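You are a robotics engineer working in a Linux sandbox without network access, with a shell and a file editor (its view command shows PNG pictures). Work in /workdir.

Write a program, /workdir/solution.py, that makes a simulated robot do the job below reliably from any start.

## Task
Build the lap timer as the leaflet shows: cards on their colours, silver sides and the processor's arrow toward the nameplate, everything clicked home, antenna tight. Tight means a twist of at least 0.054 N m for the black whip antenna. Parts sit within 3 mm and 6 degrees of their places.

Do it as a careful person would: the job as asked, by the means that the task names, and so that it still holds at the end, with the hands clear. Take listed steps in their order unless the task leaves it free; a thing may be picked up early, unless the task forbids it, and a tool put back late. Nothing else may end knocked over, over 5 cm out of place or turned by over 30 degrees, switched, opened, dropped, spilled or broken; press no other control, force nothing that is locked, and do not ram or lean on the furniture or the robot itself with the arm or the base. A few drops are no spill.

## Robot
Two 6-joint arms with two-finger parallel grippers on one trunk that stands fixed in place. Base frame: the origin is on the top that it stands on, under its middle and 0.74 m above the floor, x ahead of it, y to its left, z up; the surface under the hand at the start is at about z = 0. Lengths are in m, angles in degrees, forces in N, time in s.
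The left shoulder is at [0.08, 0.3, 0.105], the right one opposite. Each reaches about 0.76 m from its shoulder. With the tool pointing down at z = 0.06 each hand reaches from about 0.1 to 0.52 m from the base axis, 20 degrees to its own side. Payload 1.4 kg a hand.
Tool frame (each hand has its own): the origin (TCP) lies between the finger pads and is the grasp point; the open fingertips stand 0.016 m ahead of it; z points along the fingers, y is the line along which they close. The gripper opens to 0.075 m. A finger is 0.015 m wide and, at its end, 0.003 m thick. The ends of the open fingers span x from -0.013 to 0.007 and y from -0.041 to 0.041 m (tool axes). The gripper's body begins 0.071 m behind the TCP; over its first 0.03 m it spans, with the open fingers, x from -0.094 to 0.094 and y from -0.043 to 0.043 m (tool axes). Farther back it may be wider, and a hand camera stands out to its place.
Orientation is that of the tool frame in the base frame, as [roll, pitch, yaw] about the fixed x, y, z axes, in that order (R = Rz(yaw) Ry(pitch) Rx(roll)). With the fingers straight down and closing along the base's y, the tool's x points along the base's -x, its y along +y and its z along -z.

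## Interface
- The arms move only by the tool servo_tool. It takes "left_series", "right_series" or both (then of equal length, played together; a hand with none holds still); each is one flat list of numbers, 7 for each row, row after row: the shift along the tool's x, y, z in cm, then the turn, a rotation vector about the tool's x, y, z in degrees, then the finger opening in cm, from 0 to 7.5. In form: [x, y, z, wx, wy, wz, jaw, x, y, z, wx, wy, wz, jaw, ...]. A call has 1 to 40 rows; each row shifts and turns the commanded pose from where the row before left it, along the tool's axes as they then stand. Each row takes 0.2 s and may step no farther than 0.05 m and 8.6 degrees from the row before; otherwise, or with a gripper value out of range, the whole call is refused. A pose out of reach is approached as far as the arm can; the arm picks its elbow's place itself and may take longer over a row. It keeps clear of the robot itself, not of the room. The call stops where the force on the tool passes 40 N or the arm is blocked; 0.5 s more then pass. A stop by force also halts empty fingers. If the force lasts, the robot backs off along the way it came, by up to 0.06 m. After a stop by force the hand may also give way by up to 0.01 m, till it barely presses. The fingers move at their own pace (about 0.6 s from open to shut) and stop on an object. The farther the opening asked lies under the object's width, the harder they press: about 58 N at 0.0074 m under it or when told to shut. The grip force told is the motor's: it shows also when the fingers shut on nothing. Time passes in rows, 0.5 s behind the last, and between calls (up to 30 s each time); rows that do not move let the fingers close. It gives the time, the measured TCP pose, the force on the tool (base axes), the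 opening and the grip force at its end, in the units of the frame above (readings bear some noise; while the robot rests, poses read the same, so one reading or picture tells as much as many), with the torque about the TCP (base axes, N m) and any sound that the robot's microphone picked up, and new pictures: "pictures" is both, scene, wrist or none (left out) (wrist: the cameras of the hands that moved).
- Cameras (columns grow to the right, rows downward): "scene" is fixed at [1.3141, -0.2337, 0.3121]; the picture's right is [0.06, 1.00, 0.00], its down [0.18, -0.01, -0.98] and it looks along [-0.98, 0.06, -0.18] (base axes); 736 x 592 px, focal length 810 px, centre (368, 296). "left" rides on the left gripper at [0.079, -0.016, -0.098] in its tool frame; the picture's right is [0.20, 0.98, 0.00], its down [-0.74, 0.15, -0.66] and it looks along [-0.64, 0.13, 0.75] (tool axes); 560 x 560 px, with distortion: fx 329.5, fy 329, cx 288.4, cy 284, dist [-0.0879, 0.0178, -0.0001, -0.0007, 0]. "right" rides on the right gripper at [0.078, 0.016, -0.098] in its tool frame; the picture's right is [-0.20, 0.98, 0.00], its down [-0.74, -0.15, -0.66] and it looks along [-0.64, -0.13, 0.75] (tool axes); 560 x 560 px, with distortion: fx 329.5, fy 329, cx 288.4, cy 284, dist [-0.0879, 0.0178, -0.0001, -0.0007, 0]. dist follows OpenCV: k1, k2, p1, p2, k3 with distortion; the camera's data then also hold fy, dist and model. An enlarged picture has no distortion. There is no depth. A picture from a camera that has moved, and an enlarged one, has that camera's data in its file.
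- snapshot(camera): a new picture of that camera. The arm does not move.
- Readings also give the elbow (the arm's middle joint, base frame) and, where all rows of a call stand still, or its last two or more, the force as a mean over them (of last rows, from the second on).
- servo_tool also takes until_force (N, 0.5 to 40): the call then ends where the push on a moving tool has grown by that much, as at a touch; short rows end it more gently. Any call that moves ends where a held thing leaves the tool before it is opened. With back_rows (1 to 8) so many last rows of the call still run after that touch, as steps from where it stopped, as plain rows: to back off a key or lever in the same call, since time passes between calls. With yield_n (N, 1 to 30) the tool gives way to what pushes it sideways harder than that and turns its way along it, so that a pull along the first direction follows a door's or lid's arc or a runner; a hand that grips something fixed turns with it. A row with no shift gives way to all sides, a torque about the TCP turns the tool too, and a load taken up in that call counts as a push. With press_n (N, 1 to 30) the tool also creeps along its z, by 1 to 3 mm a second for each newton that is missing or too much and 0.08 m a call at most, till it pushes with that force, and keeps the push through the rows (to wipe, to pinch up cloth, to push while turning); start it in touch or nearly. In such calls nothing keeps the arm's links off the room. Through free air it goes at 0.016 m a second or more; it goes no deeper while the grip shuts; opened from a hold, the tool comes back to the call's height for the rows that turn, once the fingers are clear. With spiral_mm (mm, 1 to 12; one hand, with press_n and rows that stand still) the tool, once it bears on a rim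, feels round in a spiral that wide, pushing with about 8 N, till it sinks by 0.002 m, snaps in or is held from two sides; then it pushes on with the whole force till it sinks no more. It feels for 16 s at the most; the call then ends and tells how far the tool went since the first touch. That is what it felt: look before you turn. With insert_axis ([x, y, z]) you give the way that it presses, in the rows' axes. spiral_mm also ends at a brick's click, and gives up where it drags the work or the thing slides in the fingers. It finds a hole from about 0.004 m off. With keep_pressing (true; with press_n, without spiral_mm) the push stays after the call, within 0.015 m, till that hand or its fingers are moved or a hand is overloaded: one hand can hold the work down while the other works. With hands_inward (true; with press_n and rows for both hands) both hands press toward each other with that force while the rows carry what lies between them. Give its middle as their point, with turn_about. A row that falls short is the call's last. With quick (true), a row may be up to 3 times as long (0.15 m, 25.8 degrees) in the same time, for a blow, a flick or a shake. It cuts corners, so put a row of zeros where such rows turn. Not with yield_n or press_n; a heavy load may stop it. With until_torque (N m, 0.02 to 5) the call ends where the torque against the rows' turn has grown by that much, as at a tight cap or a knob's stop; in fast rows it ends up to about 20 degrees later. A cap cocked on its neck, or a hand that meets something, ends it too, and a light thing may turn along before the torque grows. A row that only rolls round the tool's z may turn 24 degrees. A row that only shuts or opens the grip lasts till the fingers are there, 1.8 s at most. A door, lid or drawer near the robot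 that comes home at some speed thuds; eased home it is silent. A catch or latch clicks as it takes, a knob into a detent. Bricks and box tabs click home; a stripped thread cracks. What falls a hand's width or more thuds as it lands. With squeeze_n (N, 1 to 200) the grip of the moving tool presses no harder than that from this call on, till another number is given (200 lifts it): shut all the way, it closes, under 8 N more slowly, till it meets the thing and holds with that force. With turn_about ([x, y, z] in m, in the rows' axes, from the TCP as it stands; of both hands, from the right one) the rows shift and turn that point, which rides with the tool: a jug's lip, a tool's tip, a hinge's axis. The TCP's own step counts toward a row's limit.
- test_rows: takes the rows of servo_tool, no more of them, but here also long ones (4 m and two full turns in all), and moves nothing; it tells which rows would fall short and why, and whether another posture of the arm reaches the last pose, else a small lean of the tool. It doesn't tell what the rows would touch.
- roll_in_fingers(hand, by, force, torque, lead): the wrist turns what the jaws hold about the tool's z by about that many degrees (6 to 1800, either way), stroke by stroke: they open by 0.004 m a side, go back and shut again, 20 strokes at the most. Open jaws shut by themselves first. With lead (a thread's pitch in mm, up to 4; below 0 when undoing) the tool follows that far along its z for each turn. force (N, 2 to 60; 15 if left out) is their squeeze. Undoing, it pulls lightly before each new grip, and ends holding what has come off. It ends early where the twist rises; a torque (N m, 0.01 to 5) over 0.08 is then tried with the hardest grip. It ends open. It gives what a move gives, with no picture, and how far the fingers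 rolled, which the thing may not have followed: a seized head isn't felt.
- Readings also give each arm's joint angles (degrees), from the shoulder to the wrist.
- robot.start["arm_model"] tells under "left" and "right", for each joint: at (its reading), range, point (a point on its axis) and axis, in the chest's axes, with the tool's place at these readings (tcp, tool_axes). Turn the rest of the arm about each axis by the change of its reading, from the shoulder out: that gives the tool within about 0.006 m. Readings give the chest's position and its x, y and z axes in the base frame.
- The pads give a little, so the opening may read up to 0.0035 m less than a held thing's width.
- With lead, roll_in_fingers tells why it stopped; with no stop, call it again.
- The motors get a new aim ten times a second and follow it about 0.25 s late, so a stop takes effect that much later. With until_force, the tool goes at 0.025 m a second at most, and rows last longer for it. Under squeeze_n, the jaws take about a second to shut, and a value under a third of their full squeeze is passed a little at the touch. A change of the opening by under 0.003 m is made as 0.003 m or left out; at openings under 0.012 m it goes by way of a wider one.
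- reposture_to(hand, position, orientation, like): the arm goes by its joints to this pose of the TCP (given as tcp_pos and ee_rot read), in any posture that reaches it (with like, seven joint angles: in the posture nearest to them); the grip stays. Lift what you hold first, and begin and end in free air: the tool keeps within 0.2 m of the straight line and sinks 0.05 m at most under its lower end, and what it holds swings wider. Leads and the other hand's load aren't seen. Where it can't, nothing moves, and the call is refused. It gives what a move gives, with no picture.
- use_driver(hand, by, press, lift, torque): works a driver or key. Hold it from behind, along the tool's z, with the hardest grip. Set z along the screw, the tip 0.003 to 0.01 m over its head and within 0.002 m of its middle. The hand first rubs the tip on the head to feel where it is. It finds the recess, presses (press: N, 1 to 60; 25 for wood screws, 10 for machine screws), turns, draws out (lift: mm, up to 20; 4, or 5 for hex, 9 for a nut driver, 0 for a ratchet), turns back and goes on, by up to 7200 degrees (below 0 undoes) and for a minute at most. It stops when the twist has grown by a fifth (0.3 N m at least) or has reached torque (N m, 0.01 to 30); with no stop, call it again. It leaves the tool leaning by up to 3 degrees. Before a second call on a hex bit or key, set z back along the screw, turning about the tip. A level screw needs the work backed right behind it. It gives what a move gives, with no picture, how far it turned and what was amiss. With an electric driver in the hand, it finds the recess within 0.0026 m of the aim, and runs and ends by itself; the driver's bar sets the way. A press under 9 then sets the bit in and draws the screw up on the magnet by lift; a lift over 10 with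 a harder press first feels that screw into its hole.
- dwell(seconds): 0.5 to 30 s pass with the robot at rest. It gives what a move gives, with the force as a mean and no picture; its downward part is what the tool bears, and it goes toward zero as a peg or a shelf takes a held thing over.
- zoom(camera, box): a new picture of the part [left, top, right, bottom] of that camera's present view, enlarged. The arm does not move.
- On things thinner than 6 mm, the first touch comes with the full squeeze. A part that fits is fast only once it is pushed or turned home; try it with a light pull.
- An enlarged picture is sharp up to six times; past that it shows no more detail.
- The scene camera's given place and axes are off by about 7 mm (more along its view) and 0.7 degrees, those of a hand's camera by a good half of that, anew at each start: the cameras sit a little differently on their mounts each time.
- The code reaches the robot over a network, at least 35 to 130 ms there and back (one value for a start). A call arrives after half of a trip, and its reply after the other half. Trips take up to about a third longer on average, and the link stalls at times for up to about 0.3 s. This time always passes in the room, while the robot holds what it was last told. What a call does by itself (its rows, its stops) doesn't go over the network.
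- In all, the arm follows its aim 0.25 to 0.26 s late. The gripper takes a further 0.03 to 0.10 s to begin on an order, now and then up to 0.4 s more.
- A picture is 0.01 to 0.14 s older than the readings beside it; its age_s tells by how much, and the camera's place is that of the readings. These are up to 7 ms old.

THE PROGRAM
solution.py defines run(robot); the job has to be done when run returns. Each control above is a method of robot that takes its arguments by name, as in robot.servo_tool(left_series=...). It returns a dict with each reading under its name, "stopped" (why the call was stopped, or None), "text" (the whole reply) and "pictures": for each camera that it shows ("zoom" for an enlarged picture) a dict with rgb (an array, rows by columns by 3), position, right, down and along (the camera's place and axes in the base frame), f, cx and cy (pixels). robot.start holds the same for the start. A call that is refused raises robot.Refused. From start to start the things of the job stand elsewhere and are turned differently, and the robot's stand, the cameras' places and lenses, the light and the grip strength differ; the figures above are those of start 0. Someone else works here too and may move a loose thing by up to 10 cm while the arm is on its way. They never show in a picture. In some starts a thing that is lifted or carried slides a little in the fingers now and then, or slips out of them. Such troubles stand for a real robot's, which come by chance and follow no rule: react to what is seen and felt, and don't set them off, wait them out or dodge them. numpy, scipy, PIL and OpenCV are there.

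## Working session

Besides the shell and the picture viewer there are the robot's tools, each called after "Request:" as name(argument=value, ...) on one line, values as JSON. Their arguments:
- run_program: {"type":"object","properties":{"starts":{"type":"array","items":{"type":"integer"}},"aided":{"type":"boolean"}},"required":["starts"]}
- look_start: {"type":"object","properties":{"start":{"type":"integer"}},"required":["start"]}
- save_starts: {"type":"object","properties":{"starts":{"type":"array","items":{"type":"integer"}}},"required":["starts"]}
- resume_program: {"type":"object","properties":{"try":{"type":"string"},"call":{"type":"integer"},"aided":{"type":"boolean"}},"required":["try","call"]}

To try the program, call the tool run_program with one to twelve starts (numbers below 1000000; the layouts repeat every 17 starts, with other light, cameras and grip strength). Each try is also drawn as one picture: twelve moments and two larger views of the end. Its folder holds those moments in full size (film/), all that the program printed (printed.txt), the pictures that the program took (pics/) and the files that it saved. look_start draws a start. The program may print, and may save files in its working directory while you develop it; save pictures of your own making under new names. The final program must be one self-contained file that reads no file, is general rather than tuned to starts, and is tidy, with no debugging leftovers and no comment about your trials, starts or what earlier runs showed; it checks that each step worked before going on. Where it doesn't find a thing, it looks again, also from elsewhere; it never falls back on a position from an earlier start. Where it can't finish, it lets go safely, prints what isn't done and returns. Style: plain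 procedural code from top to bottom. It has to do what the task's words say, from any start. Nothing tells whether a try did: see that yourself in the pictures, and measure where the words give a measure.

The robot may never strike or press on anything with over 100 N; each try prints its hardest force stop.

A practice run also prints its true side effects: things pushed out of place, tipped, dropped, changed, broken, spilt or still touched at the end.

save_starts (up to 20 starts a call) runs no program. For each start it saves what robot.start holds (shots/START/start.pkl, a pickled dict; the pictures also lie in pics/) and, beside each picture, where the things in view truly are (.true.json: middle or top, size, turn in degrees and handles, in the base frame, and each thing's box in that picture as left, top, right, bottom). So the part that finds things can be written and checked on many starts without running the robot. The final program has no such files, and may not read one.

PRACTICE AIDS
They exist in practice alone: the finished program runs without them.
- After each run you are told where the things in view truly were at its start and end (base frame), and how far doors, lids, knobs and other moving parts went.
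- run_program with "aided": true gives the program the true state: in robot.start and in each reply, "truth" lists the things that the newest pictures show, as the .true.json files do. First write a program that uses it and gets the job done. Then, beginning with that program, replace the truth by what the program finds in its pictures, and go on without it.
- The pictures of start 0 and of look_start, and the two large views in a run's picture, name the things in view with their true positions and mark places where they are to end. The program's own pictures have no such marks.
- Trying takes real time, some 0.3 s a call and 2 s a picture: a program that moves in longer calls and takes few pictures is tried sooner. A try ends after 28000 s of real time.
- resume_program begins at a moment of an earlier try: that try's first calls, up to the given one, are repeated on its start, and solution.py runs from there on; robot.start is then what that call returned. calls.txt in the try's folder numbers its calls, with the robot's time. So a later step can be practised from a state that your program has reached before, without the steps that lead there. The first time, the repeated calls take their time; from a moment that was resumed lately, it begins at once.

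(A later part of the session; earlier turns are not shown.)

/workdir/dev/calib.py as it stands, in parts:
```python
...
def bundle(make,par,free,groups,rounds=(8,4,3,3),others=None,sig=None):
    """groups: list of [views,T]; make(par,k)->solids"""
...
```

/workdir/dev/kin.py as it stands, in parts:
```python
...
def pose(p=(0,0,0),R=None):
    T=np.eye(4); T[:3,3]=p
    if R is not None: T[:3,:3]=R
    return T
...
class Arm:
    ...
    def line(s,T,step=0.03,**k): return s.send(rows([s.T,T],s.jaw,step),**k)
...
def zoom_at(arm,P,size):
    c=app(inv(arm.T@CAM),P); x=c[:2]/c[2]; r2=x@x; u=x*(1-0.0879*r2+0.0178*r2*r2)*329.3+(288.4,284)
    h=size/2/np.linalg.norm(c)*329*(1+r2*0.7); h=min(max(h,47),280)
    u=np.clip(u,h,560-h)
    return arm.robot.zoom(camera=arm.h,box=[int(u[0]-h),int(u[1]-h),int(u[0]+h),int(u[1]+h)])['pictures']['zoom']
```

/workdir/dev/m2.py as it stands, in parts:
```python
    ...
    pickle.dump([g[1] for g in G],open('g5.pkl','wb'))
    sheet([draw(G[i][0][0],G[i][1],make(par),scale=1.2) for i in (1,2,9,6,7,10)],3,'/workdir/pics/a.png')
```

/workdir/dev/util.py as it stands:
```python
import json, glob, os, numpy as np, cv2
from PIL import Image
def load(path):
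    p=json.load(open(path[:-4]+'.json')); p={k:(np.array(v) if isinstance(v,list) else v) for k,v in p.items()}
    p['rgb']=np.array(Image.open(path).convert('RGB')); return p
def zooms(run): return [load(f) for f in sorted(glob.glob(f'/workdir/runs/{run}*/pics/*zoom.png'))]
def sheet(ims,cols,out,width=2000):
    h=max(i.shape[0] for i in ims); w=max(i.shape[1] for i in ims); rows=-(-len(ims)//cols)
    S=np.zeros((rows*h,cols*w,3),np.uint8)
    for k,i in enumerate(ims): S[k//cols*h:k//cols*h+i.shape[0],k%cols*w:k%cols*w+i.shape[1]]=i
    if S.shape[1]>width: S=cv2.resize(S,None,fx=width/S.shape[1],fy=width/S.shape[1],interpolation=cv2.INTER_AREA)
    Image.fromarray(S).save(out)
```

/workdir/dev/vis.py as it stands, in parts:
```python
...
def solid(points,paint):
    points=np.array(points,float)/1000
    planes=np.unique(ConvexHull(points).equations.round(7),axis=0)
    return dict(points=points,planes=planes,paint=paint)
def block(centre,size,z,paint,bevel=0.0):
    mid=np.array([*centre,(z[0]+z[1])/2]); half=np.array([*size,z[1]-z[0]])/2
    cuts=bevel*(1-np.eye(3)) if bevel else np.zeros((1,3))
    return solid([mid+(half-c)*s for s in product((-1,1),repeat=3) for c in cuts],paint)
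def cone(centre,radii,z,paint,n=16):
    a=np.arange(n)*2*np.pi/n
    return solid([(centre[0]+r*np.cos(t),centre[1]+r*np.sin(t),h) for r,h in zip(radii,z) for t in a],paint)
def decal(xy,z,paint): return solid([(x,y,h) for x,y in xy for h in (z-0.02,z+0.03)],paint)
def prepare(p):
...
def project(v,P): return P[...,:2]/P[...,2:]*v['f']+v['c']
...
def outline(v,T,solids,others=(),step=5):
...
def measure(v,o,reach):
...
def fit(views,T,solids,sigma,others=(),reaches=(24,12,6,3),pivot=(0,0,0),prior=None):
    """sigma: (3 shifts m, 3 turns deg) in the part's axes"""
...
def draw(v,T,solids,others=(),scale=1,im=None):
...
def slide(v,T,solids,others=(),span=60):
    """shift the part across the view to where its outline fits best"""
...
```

View /workdir/pics/b.png

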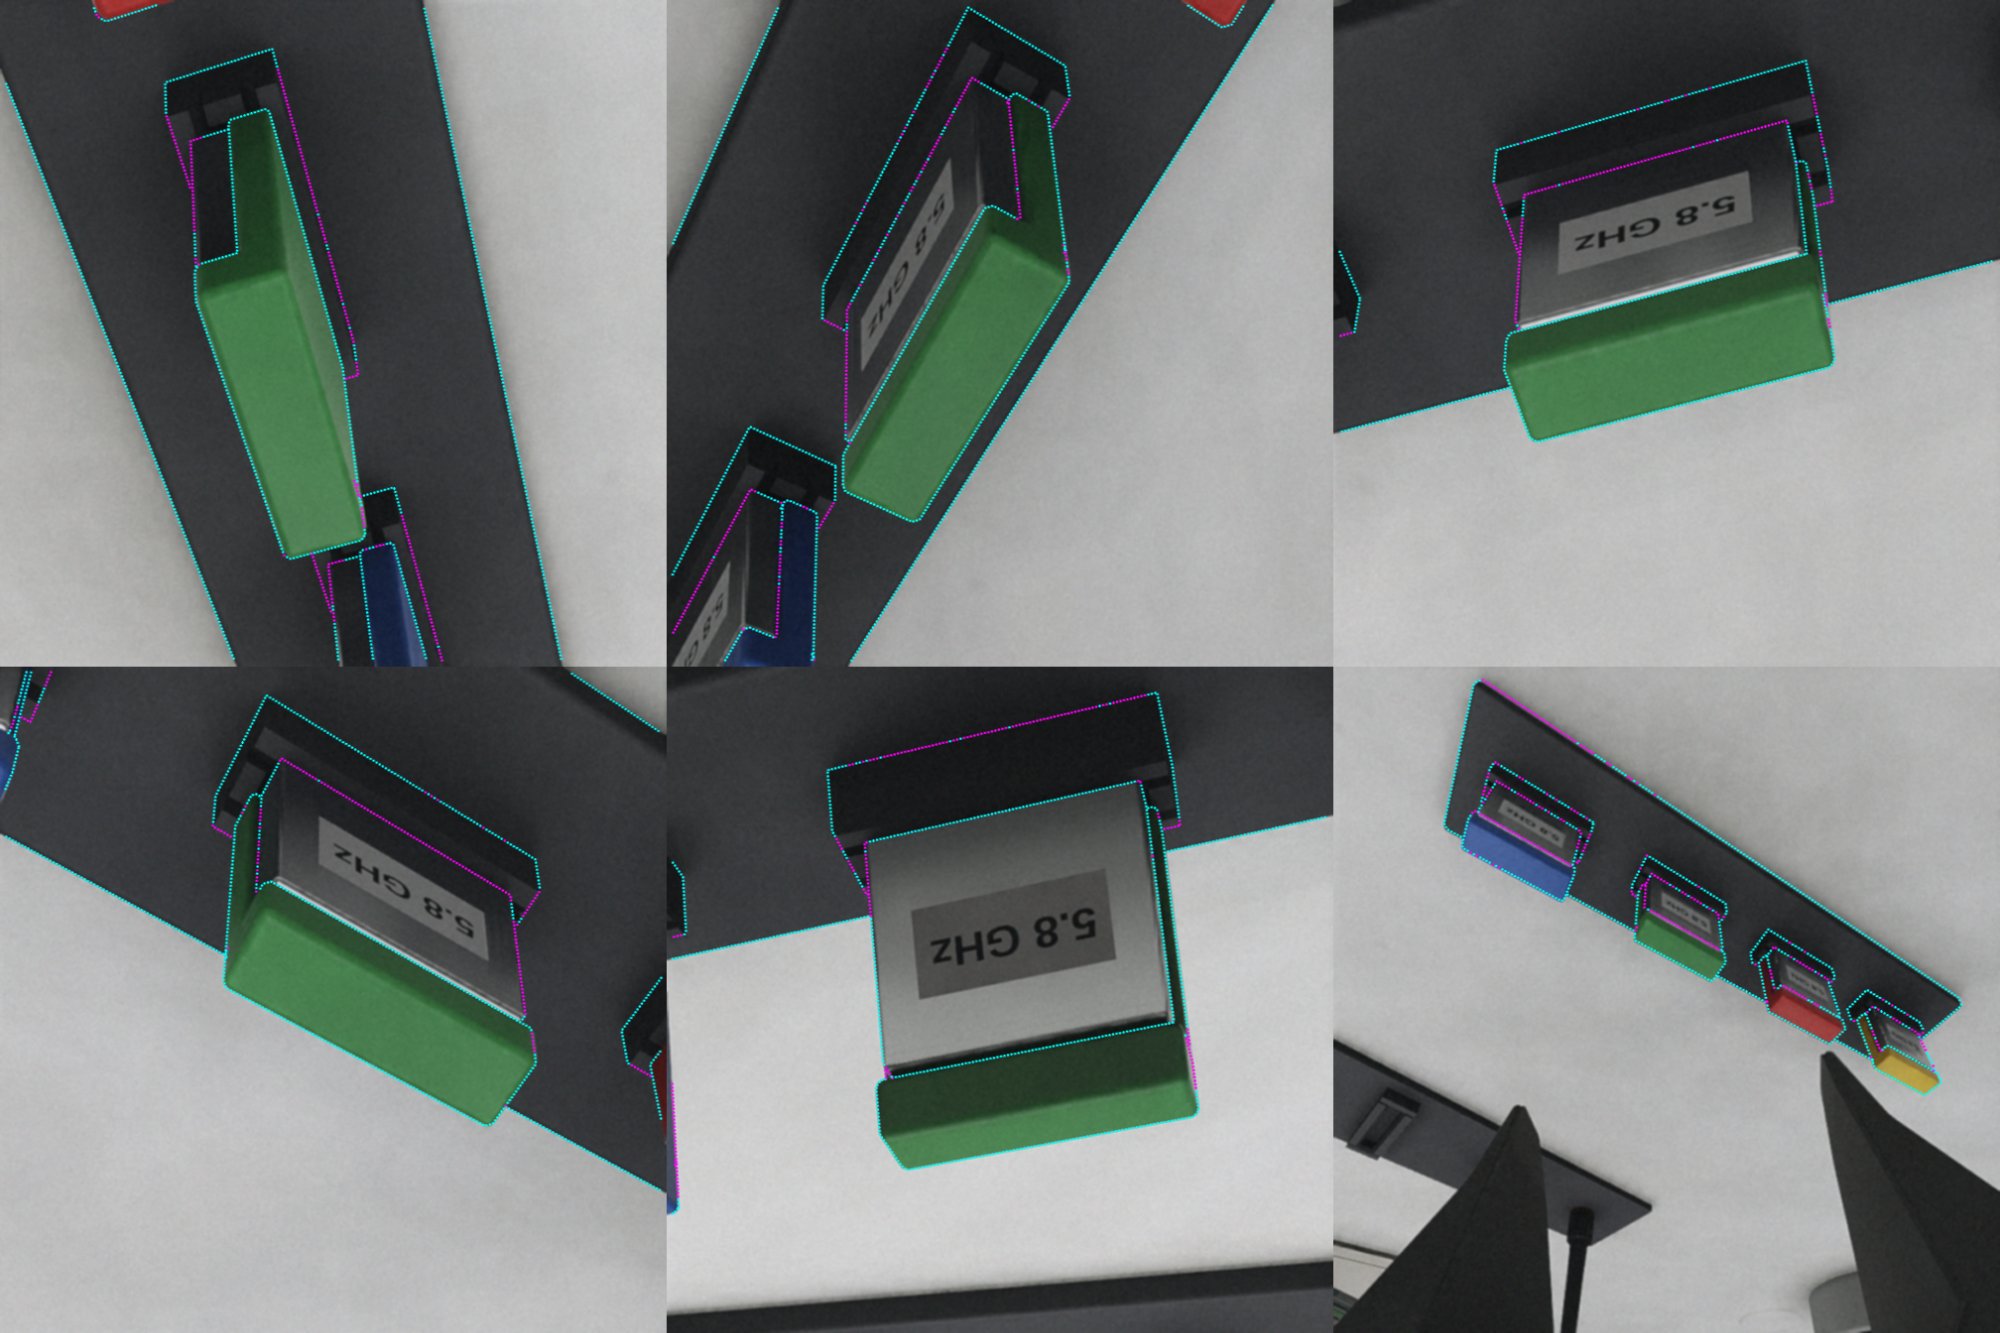

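```bash
cd /workdir/dev; cat > m4.py <<'E'
from calib import *
Z=zooms('004')
Ts={2:pose([0.3974,-0.2993,0.1196],Rot.from_euler('xyz',[177.5,-0.5,-105.2],degrees=True).as_matrix()),3:pose([0.398,-0.2984,0.1198],Rot.from_euler('xyz',[-177.9,0.2,75.4],degrees=True).as_matrix()),0:pose([0.3971,-0.2973,0.1197],Rot.from_euler('xyz',[179.7,-2.1,-179.9],degrees=True).as_matrix())}
ims=[]
for i,plane in ((2,'y+'),(3,'y0'),(0,'x')):
    p=Z[i]; M=inv(cam(p))@Ts[i]; K=np.array([[p['f'],0,p['cx']],[0,p['f'],p['cy']],[0,0,1]]); s=1/3000
    y={'y+':-0.0375,'y0':0.0}.get(plane,0)
    S=np.array([[s,0,-0.12],[0,0,y],[0,s,-0.2],[0,0,1]]) if plane!='x' else np.array([[0,0,-0.0],[s,0,-0.12],[0,s,-0.2],[0,0,1]])
    im=cv2.warpPerspective((255*(p['rgb']/255)**0.6).astype(np.uint8),K@M[:3]@S,(720,720),flags=cv2.WARP_INVERSE_MAP|cv2.INTER_CUBIC)
    for x in range(-120,121,20):
        cv2.line(im,((x+120)*3,0),((x+120)*3,720),(0,255,255),1); cv2.putText(im,str(x),((x+120)*3+2,12),0,0.4,(255,0,0))
    for y in range(-200,41,20):
        cv2.line(im,(0,(200+y)*3),(720,(200+y)*3),(0,255,255),1); cv2.putText(im,str(y),(2,(200+y)*3-2),0,0.4,(255,0,0))
    ims.append(im)
sheet(ims,3,'/workdir/pics/a.png')
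E
python3 m4.py
```

```text
(no output)
```

View /workdir/pics/a.png

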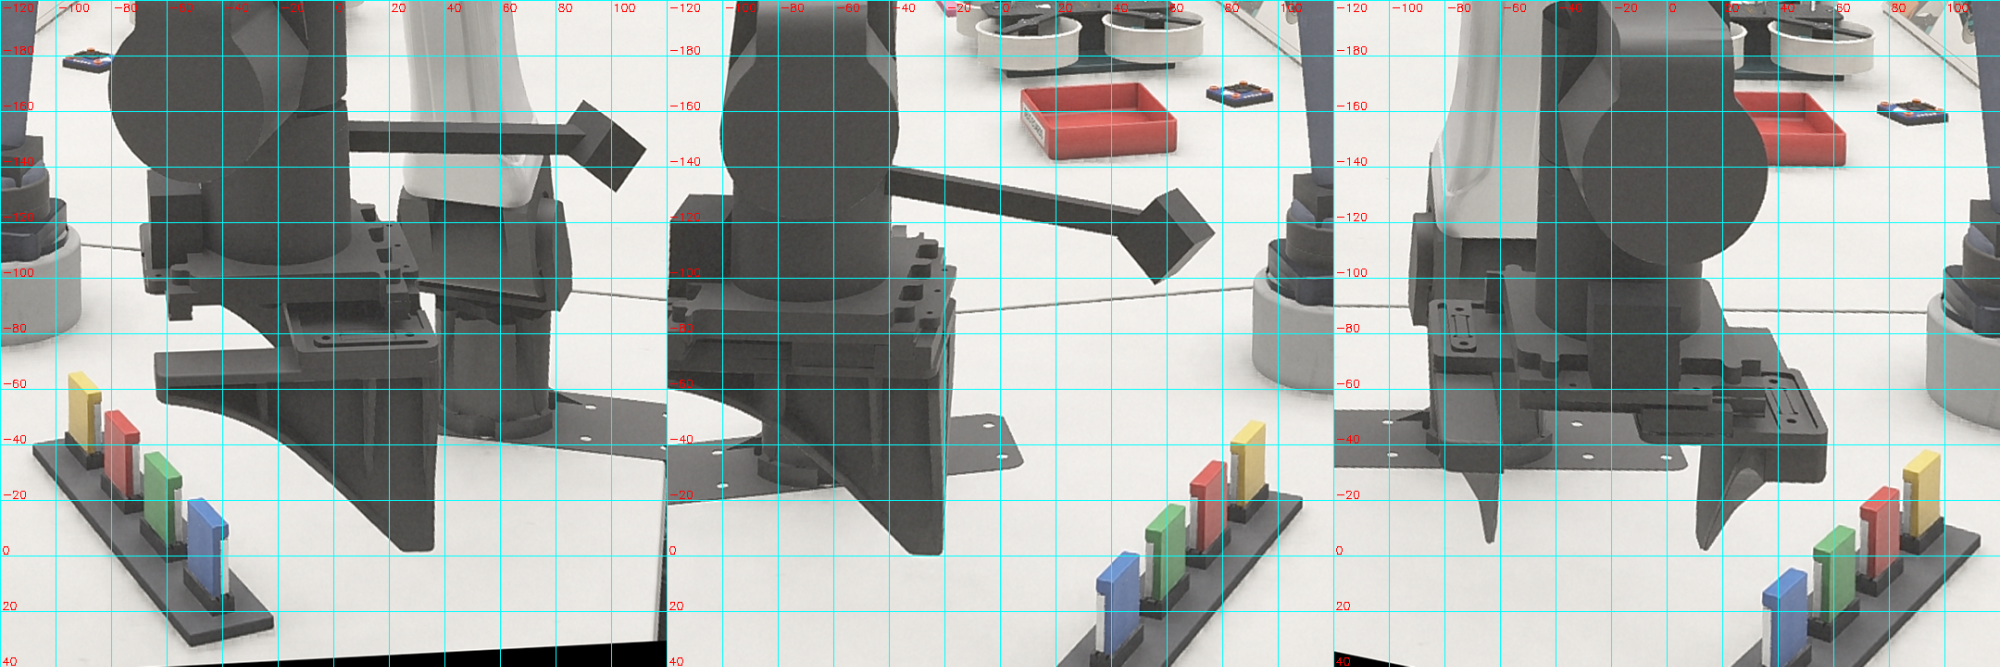

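```bash
cd /workdir/dev; cat >> util.py <<'E'
def undist(p):
    if 'dist' not in p: return p
    K=np.array([[p['f'],0,p['cx']],[0,p['fy'],p['cy']],[0,0,1]]); N=K.copy(); N[1,1]=p['f']
    q=dict(p,rgb=cv2.undistort(p['rgb'],K,np.array(p['dist']),None,N)); del q['dist']; return q
E
cat > m5.py <<'E'
from calib import *
import pickle
np.set_printoptions(precision=2,suppress=True)
Z4,Z5,Z6=zooms('004'),zooms('005'),zooms('006')
CAMR=pose((0.0783,0.016,-0.098),CAM[:3,:3])
items=[]
cams=[]
for s in range(17):
    st=pickle.load(open(f'../shots/{s}/start.pkl','rb')); cams.append(inv(tcp(st))@cam(st['pictures']['right']))
Cm=pose(np.mean([c[:3,3] for c in cams],0),Rot.from_matrix([c[:3,:3] for c in cams]).mean().as_matrix()); print(repr(Cm[:3,3]*1000),deg(rv(Cm)),np.std([c[:3,3] for c in cams],0)*1000)
def V(p,gap):
    v=prepare(undist(p)); v['cam']=Cm; v['gap']=gap; return v
G=[[[V(Z5[i],75) for i in (1,2,3,15,16)],np.eye(4)],[[V(Z6[i],g) for i,g in ((15,75),(16,40),(17,20.1),(18,0),(4,75),(6,75),(19,30.1))],np.eye(4)],[[V(Z4[1],75),V(Z4[4],0)],np.eye(4)]]
for s in range(17):
    if s in (2,4,11): continue
    st=pickle.load(open(f'../shots/{s}/start.pkl','rb')); G.append([[V(st['pictures']['right'],75)],np.eye(4)])
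par=dict(xa=-5,xb=5,t0=2.2,i0=0,z1=1,t1=6.5,i1=0.3,x1=-19,t2=14,i2=1,x2=-33,t3=24,i3=1.5,x3=-50,t4=40,i4=2,xf=6.5)
def fingers(p,gap):
    g=type('o',(),p); S=[]
    L=[(16,g.xa,g.xb,g.i0,g.t0),(g.z1,g.x1,g.xf,g.i1,g.t1),(-12,g.x2,g.xf,g.i2,g.t2),(-25,g.x3,g.xf,g.i3,g.t3),(-45,-94,g.xf,g.i4,g.t4)]
    for s in (-1,1):
        for a,b in zip(L[:-1],L[1:]):
            S.append(solid([(x,s*(gap/2+y),z) for z,x0,x1,i,t in (a,b) for x,y in ((x0,i),(x0,i+2),(x1,i),(x1,t))],'black'))
    return S
for g in G:
    v=g[0][0]; S=fingers(par,v['gap']); g[1]=fit([v],slide(v,g[1],S,span=24),S,np.array([.004,.004,.004,.4,.4,.4]),prior=np.eye(4))[0]
import calib
def make(p,k): return fingers(p,75)
# per-view gap: wrap by splitting each view's samples
def bundle2(par,free,rounds):
  for reach in rounds:
    obs=[]
    for k,(vs,T) in enumerate(G):
        for v in vs:
            o=outline(v,T,fingers(par,v['gap'])); d,g=measure(v,o,reach); g&=o['P'][:,2]>-0.04
            obs.append((k,v,o['idx'][g],o['N'][g],((o['u']*o['N']).sum(1)+d)[g]))
    def pts(par):
        out=[];c={}
        for k,v,idx,N,goal in obs:
            if v['gap'] not in c: c[v['gap']]=np.vstack([s['points'] for s in fingers(par,v['gap'])])
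            A=c[v['gap']]; i=idx[:,0].astype(int)*8; t=idx[:,3:]
            out.append(A[i+idx[:,1].astype(int)]*(1-t)+A[i+idx[:,2].astype(int)]*t)
        return out
    P0=pts(par); dP=[[(a-b)/0.01 for a,b in zip(pts(dict(par,**{f:par[f]+0.01})),P0)] for f in free]; nf=len(free)
    def res(x):
        r=[];pr=[]
        for k,g in enumerate(G):
            y=x[nf+6*k:nf+6*k+6]; E=inv(Cm)@g[1]@exp(y[3:]/100,y[:3]/1000)@Cm; pr+=[*(E[:3,3]/0.003),*(deg(rv(E))/0.3)]
        for j,(k,v,idx,N,goal) in enumerate(obs):
            P=P0[j]+sum(x[i]*dP[i][j] for i in range(nf)); y=x[nf+6*k:nf+6*k+6]
            r.append(((project(v,app(inv(v['cam'])@G[k][1]@exp(y[3:]/100,y[:3]/1000),P))*N).sum(1)-goal))
        return np.concatenate(r+[x[:nf]*0.3,np.array(pr)*0.6])
    s=least_squares(res,np.zeros(nf+6*len(G)),loss='cauchy',f_scale=1.0,max_nfev=12)
    for i,f in enumerate(free): par[f]+=s.x[i]
    for k,g in enumerate(G): y=s.x[nf+6*k:nf+6*k+6]; g[1]=g[1]@exp(y[3:]/100,y[:3]/1000)
  print(np.median(np.abs(s.fun)),{f:round(float(par[f]),2) for f in free})
bundle2(par,list(par),(14,8,5,3))
for g in G: print(g[1][:3,3]*1000,deg(rv(g[1])))
print('mean',np.mean([g[1][:3,3] for g in G],0)*1000)
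sheet([draw(v,G[k][1],fingers(par,v['gap']),scale=1.2) for k,v in ((0,G[0][0][0]),(1,G[1][0][1]),(1,G[1][0][2]),(1,G[1][0][3]),(1,G[1][0][6]),(3,G[3][0][0]))],3,'/workdir/pics/a.png')
E
time python3 m5.py
```

```text
array([ 78.52,  16.19, -98.84]) [-29.5  -36.23  96.84] [0.59 0.58 0.28]
0.23222134872315792 {'xa': -10.43, 'xb': 0.17, 't0': 2.74, 'i0': -0.05, 'z1': 4.19, 't1': 4.97, 'i1': -0.1, 'x1': -21.14, 't2': 8.15, 'i2': 0.68, 'x2': -34.8, 't3': 27.41, 'i3': 1.34, 'x3': -45.05, 't4': 38.38, 'i4': 7.57, 'xf': 0.15}
[ 6.02  1.29 -2.74] [-0.54  1.17  0.17]
[ 9.88  2.4  -5.06] [-0.24  1.17  0.12]
[ 5.92 -0.08  0.53] [0.29 1.   0.23]
[2.57 2.81 0.17] [0.12 0.26 0.12]
[ 3.37  1.77 -3.89] [ 0.3  -0.11  0.12]
[ 5.26  4.19 -2.  ] [-0.38  0.74  0.06]
[ 9.23 -0.95 -6.47] [-0.33  1.58  0.15]
[ 3.69 -1.66  4.86] [-0.03  1.38  0.12]
[ 4.42  0.37 -1.91] [-0.09  1.62 -0.33]
[ 5.7  -1.06 -0.7 ] [-0.27  1.36  0.11]
[ 2.14  0.09 -0.98] [0.03 0.79 0.26]
[ 0.01 -1.54  3.19] [-0.36  2.06  0.17]
[ 2.44 -1.65 -4.18] [0.01 0.66 0.16]
[ 2.22  3.56 -1.06] [-0.26  0.67 -0.07]
[11.65  0.38 -1.92] [ 0.07  1.48 -0.53]
[10.66 -1.7  -5.93] [-0.17  2.28  0.24]
[5.29 3.78 1.06] [ 0.33  0.19 -0.18]
mean [ 5.32  0.71 -1.59]
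real	0m29.455s
user	0m33.507s
sys	0m0.758s
```

View /workdir/pics/a.png

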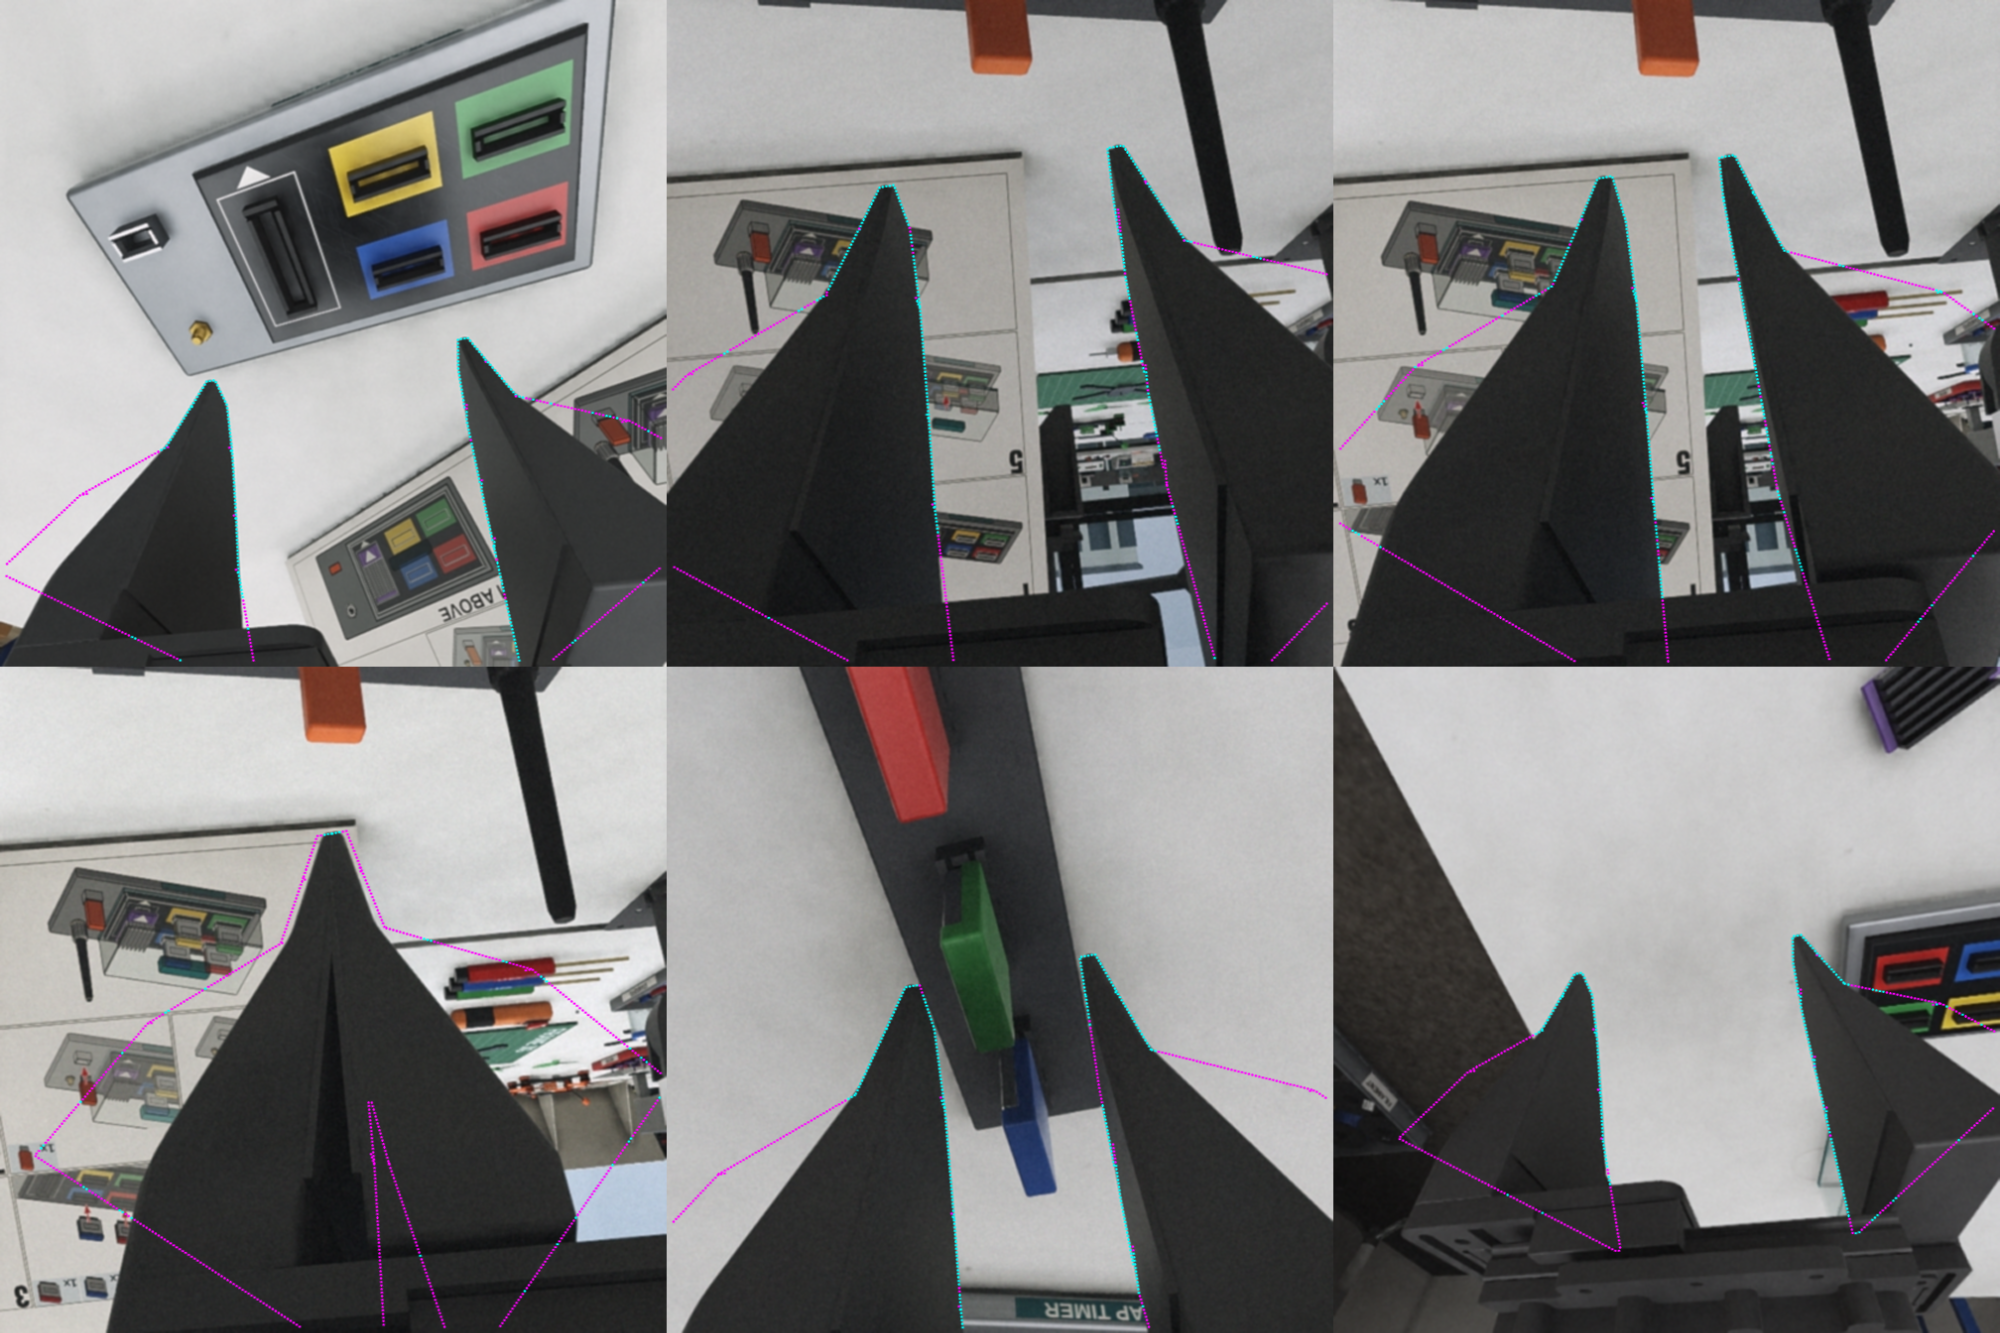

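```bash
cd /workdir/dev; sed -i "s/^par=dict(xa.*/par=dict(xa=-5,xb=5.3,t0=2.7,i0=0,z1=4.2,t1=5,i1=0,x1=-15.7,t2=8.1,i2=0.7,x2=-29.4,t3=16.5,i3=1.3,x3=-45,t4=29,i4=3,xf=6.3,xg=5.7)/; s/(g.z1,g.x1,g.xf/(g.z1,g.x1,g.xg/; s/,(18,0)//; s/,V(Z4\[4\],0)//; s/bundle2(par,list(par),(14,8,5,3))/bundle2(par,[k for k in par if k not in ('xb',)],(20,10,5,3))/" m5.py; python3 m5.py | tail -19
cat > m6.py <<'E'
from calib import *
np.set_printoptions(precision=2,suppress=True)
Z=[prepare(p) for p in zooms('005')]
par=dict(z0=6,z1=9,hw=27,hy0=-12,hy1=24,bv=0.5,tw=8.5,ty0=-14,ty1=-26,w=30,l=56)
def proc(p,k=0):
    g=type('o',(),p)
    return [block((0,0),(g.w,g.l),(g.z0,g.z1),'purple',g.bv),block((0,(g.hy0+g.hy1)/2),(g.hw,g.hy1-g.hy0),(g.z1,20),'black'),decal([(-g.tw,g.ty0),(g.tw,g.ty0),(0,g.ty1)],g.z1,'white')]
B=pose((0.291,-0.017,0))@rot('z',-161); G=[]
for v in Z[11:15]:
    T,q,C=fit([v],slide(v,B,proc(par)),proc(par),np.array([.01,.01,.01,2,2,2]),prior=B); G.append([[v],T]); print(q)
par=bundle(proc,par,[k for k in par if k!='l'],G,rounds=(16,10,6,3),sig=0.3)
for vs,T in G:
    v=vs[0];E=inv(v['cam'])@B@inv(T)@v['cam']; E=CAM@E@inv(CAM); print('tool err',E[:3,3]*1000,deg(rv(E)))
ims=[draw(G[i][0][0],G[i][1],proc(par),scale=0.9) for i in range(4)]
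par=dict(hl=50,hw=12,h0=54,bv=1.5,rl=150,rw=88,rh=3.5,t=2,bl=149,bw=87)
def cover(p,k=0):
    g=type('o',(),p)
    return [block((0,0),(g.hl,g.hw),(g.h0,70),'teal',g.bv)]+[block((0,s*(g.rw-g.t)/2),(g.rl,g.t),(0,g.rh),'dark') for s in (-1,1)]+[block((s*(g.rl-g.t)/2,0),(g.t,g.rw),(0,g.rh),'dark') for s in (-1,1)]
B=pose((0.181,-0.527,0))@rot('z',-53); G=[]
for v in Z[15:18]:
    T,q,C=fit([v],slide(v,B,cover(par),span=24),cover(par),np.array([.01,.01,.01,2,2,2]),prior=B,reaches=(12,6,3)); G.append([[v],T]); print(q)
par=bundle(cover,par,['hl','hw','h0','bv','rw','rh','t'],G,rounds=(6,4,3),sig=0.2)
ims+=[draw(G[i][0][0],G[i][1],cover(par),scale=0.9) for i in range(3)]
Z=[prepare(p) for p in zooms('006')]
par=dict(sw=18,sd=9,s0=12,bv=1.2,ux=-4.5,ax=-68,kx=55,ph=6,uw=19,ud=11.5,nr=8,nh=20,r0=5.5,r1=3.6,ay=0,uy=0,kw=14,kd=50,kh=12)
def small(p,k=0):
    g=type('o',(),p)
    return [block((0,0),(200,66),(0,g.ph),'dark',1.2),block((g.ux,g.uy),(g.sw,g.sd),(7+g.s0,52),'orange',g.bv),block((g.ux,g.uy),(g.uw,g.ud),(g.ph,18),'black'),
      cone((g.ax,g.ay),(g.nr,g.nr),(6,6+g.nh),'black'),cone((g.ax,g.ay),(g.r0,g.r1),(6+g.nh,112),'black'),block((g.kx,0),(g.kw,g.kd),(g.ph,g.kh),'black')]
B=pose((0.334,-0.012,0))@rot('z',-12); G=[]
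FI=[solid([(x,s*(37.5+y),z) for z,x0,t in ((18,-8,4),(-45,-94,40)) for x,y in ((x0,-3),(x0,2),(14,-3),(14,t))],None) for s in (-1,1)]
oth=lambda k:[(G[k][0][0]['cam']@inv(CAM)@pose((0.004,0.002,-0.005)),FI)]
for vs in (Z[9:12],Z[12:15]):
    T,q,C=fit(vs[:1],slide(vs[0],B,small(par)),small(par),np.array([.01,.01,.01,2,2,2]),prior=B); G.append([vs,T]); print(q)
par=bundle(small,par,[k for k in par],G,rounds=(16,10,6,3),sig=0.1,others=oth)
ims+=[draw(G[i][0][j],G[i][1],small(par),scale=0.9) for i,j in ((0,0),(0,1),(0,2),(1,1),(1,2))]
sheet(ims,4,'/workdir/pics/b.png')
E
python3 m6.py
```

```text
0.20162229756437 {'xa': -5.06, 't0': 3.03, 'i0': 0.34, 'z1': 6.23, 't1': 4.53, 'i1': -0.14, 'x1': -12.8, 't2': 7.26, 'i2': 0.63, 'x2': -28.68, 't3': 12.59, 'i3': 1.22, 'x3': -38.79, 't4': 20.97, 'i4': 8.21, 'xf': 6.35, 'xg': 5.76}
[ 0.33  1.27 -1.31] [-0.31  0.28  0.19]
[ 4.14  2.39 -3.43] [-0.07 -0.02  0.18]
[ 1.8  -0.68 -0.53] [0.12 0.02 0.01]
[-3.08  2.77  1.19] [ 0.28 -0.2   0.1 ]
[-2.26  1.65 -3.14] [ 0.18 -0.07 -0.11]
[-0.47  4.1  -0.57] [-0.27 -0.37 -0.04]
[ 3.52 -0.99 -4.76] [-0.14  0.26  0.18]
[-2.08 -1.67  6.48] [0.34 0.2  0.25]
[-1.39  0.45 -0.07] [ 0.37  0.11 -0.13]
[-0.06 -1.02  0.89] [0.14 0.14 0.29]
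[-3.4   0.    0.38] [ 0.18 -0.52  0.29]
[-5.73 -1.54  4.86] [0.06 0.3  0.37]
[-3.29 -1.64 -2.62] [ 0.47 -0.23  0.32]
[-3.3   3.43  0.33] [-0.27 -0.3  -0.22]
[ 5.98  0.39 -0.29] [ 0.27  0.41 -0.51]
[ 4.9  -1.72 -3.93] [0.23 0.74 0.4 ]
[0.02 3.94 1.08] [-0.18  0.45 -0.32]
mean [-0.26  0.65 -0.32]
0.46355685131195334
0.6666666666666666
0.44171779141104295
0.7220338983050848
med 0.2603139296184054 1261
{'z0': (5.78, 0.1), 'z1': (10.19, 0.08), 'hw': (30.11, 0.07), 'hy0': (-11.77, 0.06), 'hy1': (23.88, 0.04), 'bv': (0.05, 0.12), 'tw': (8.22, 0.06), 'ty0': (-14.95, 0.05), 'ty1': (-26.4, 0.09), 'w': (29.51, 0.07)}
tool err [-3.7  -2.23  1.07] [1.03 0.95 0.78]
tool err [ 2.38 -2.58  1.38] [ 2.15 -0.44  0.88]
tool err [5.5  0.64 0.34] [ 1.57 -0.06  0.84]
tool err [ 4.98 -2.96 -1.88] [ 0.44 -0.04  0.2 ]
0.5379609544468547
0.36123348017621143
0.5913978494623656
med 0.1622312962936121 988
{'hl': (54.69, 0.23), 'hw': (13.31, 0.16), 'h0': (52.51, 0.47), 'bv': (1.89, 0.23), 'rw': (88.8, 0.1), 'rh': (4.1, 0.23), 't': (0.84, 0.08)}
0.8505494505494505
0.7585421412300684
med 0.19486044254264812 1967
{'sw': (17.49, 0.05), 'sd': (8.78, 0.13), 's0': (11.48, 0.11), 'bv': (1.15, 0.09), 'ux': (-5.21, 0.08), 'ax': (-68.04, 0.06), 'kx': (57.84, 0.13), 'ph': (6.24, 0.08), 'uw': (19.51, 0.05), 'ud': (12.27, 0.13), 'nr': (8.08, 0.03), 'nh': (20.33, 0.32), 'r0': (5.56, 0.05), 'r1': (3.89, 0.1), 'ay': (0.31, 0.08), 'uy': (0.14, 0.06), 'kw': (13.18, 0.14), 'kd': (51.88, 0.23), 'kh': (12.87, 0.19)}Traceback (most recent call last):
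  File "/workdir/dev/m5.py", line 60, in <module>
    sheet([draw(v,G[k][1],fingers(par,v['gap']),scale=1.2) for k,v in ((0,G[0][0][0]),(1,G[1][0][1]),(1,G[1][0][2]),(1,G[1][0][3]),(1,G[1][0][6]),(3,G[3][0][0]))],3,'/workdir/pics/a.png')
                                                                                                                                      ~~~~~~~^^^
IndexError: list index out of range
```

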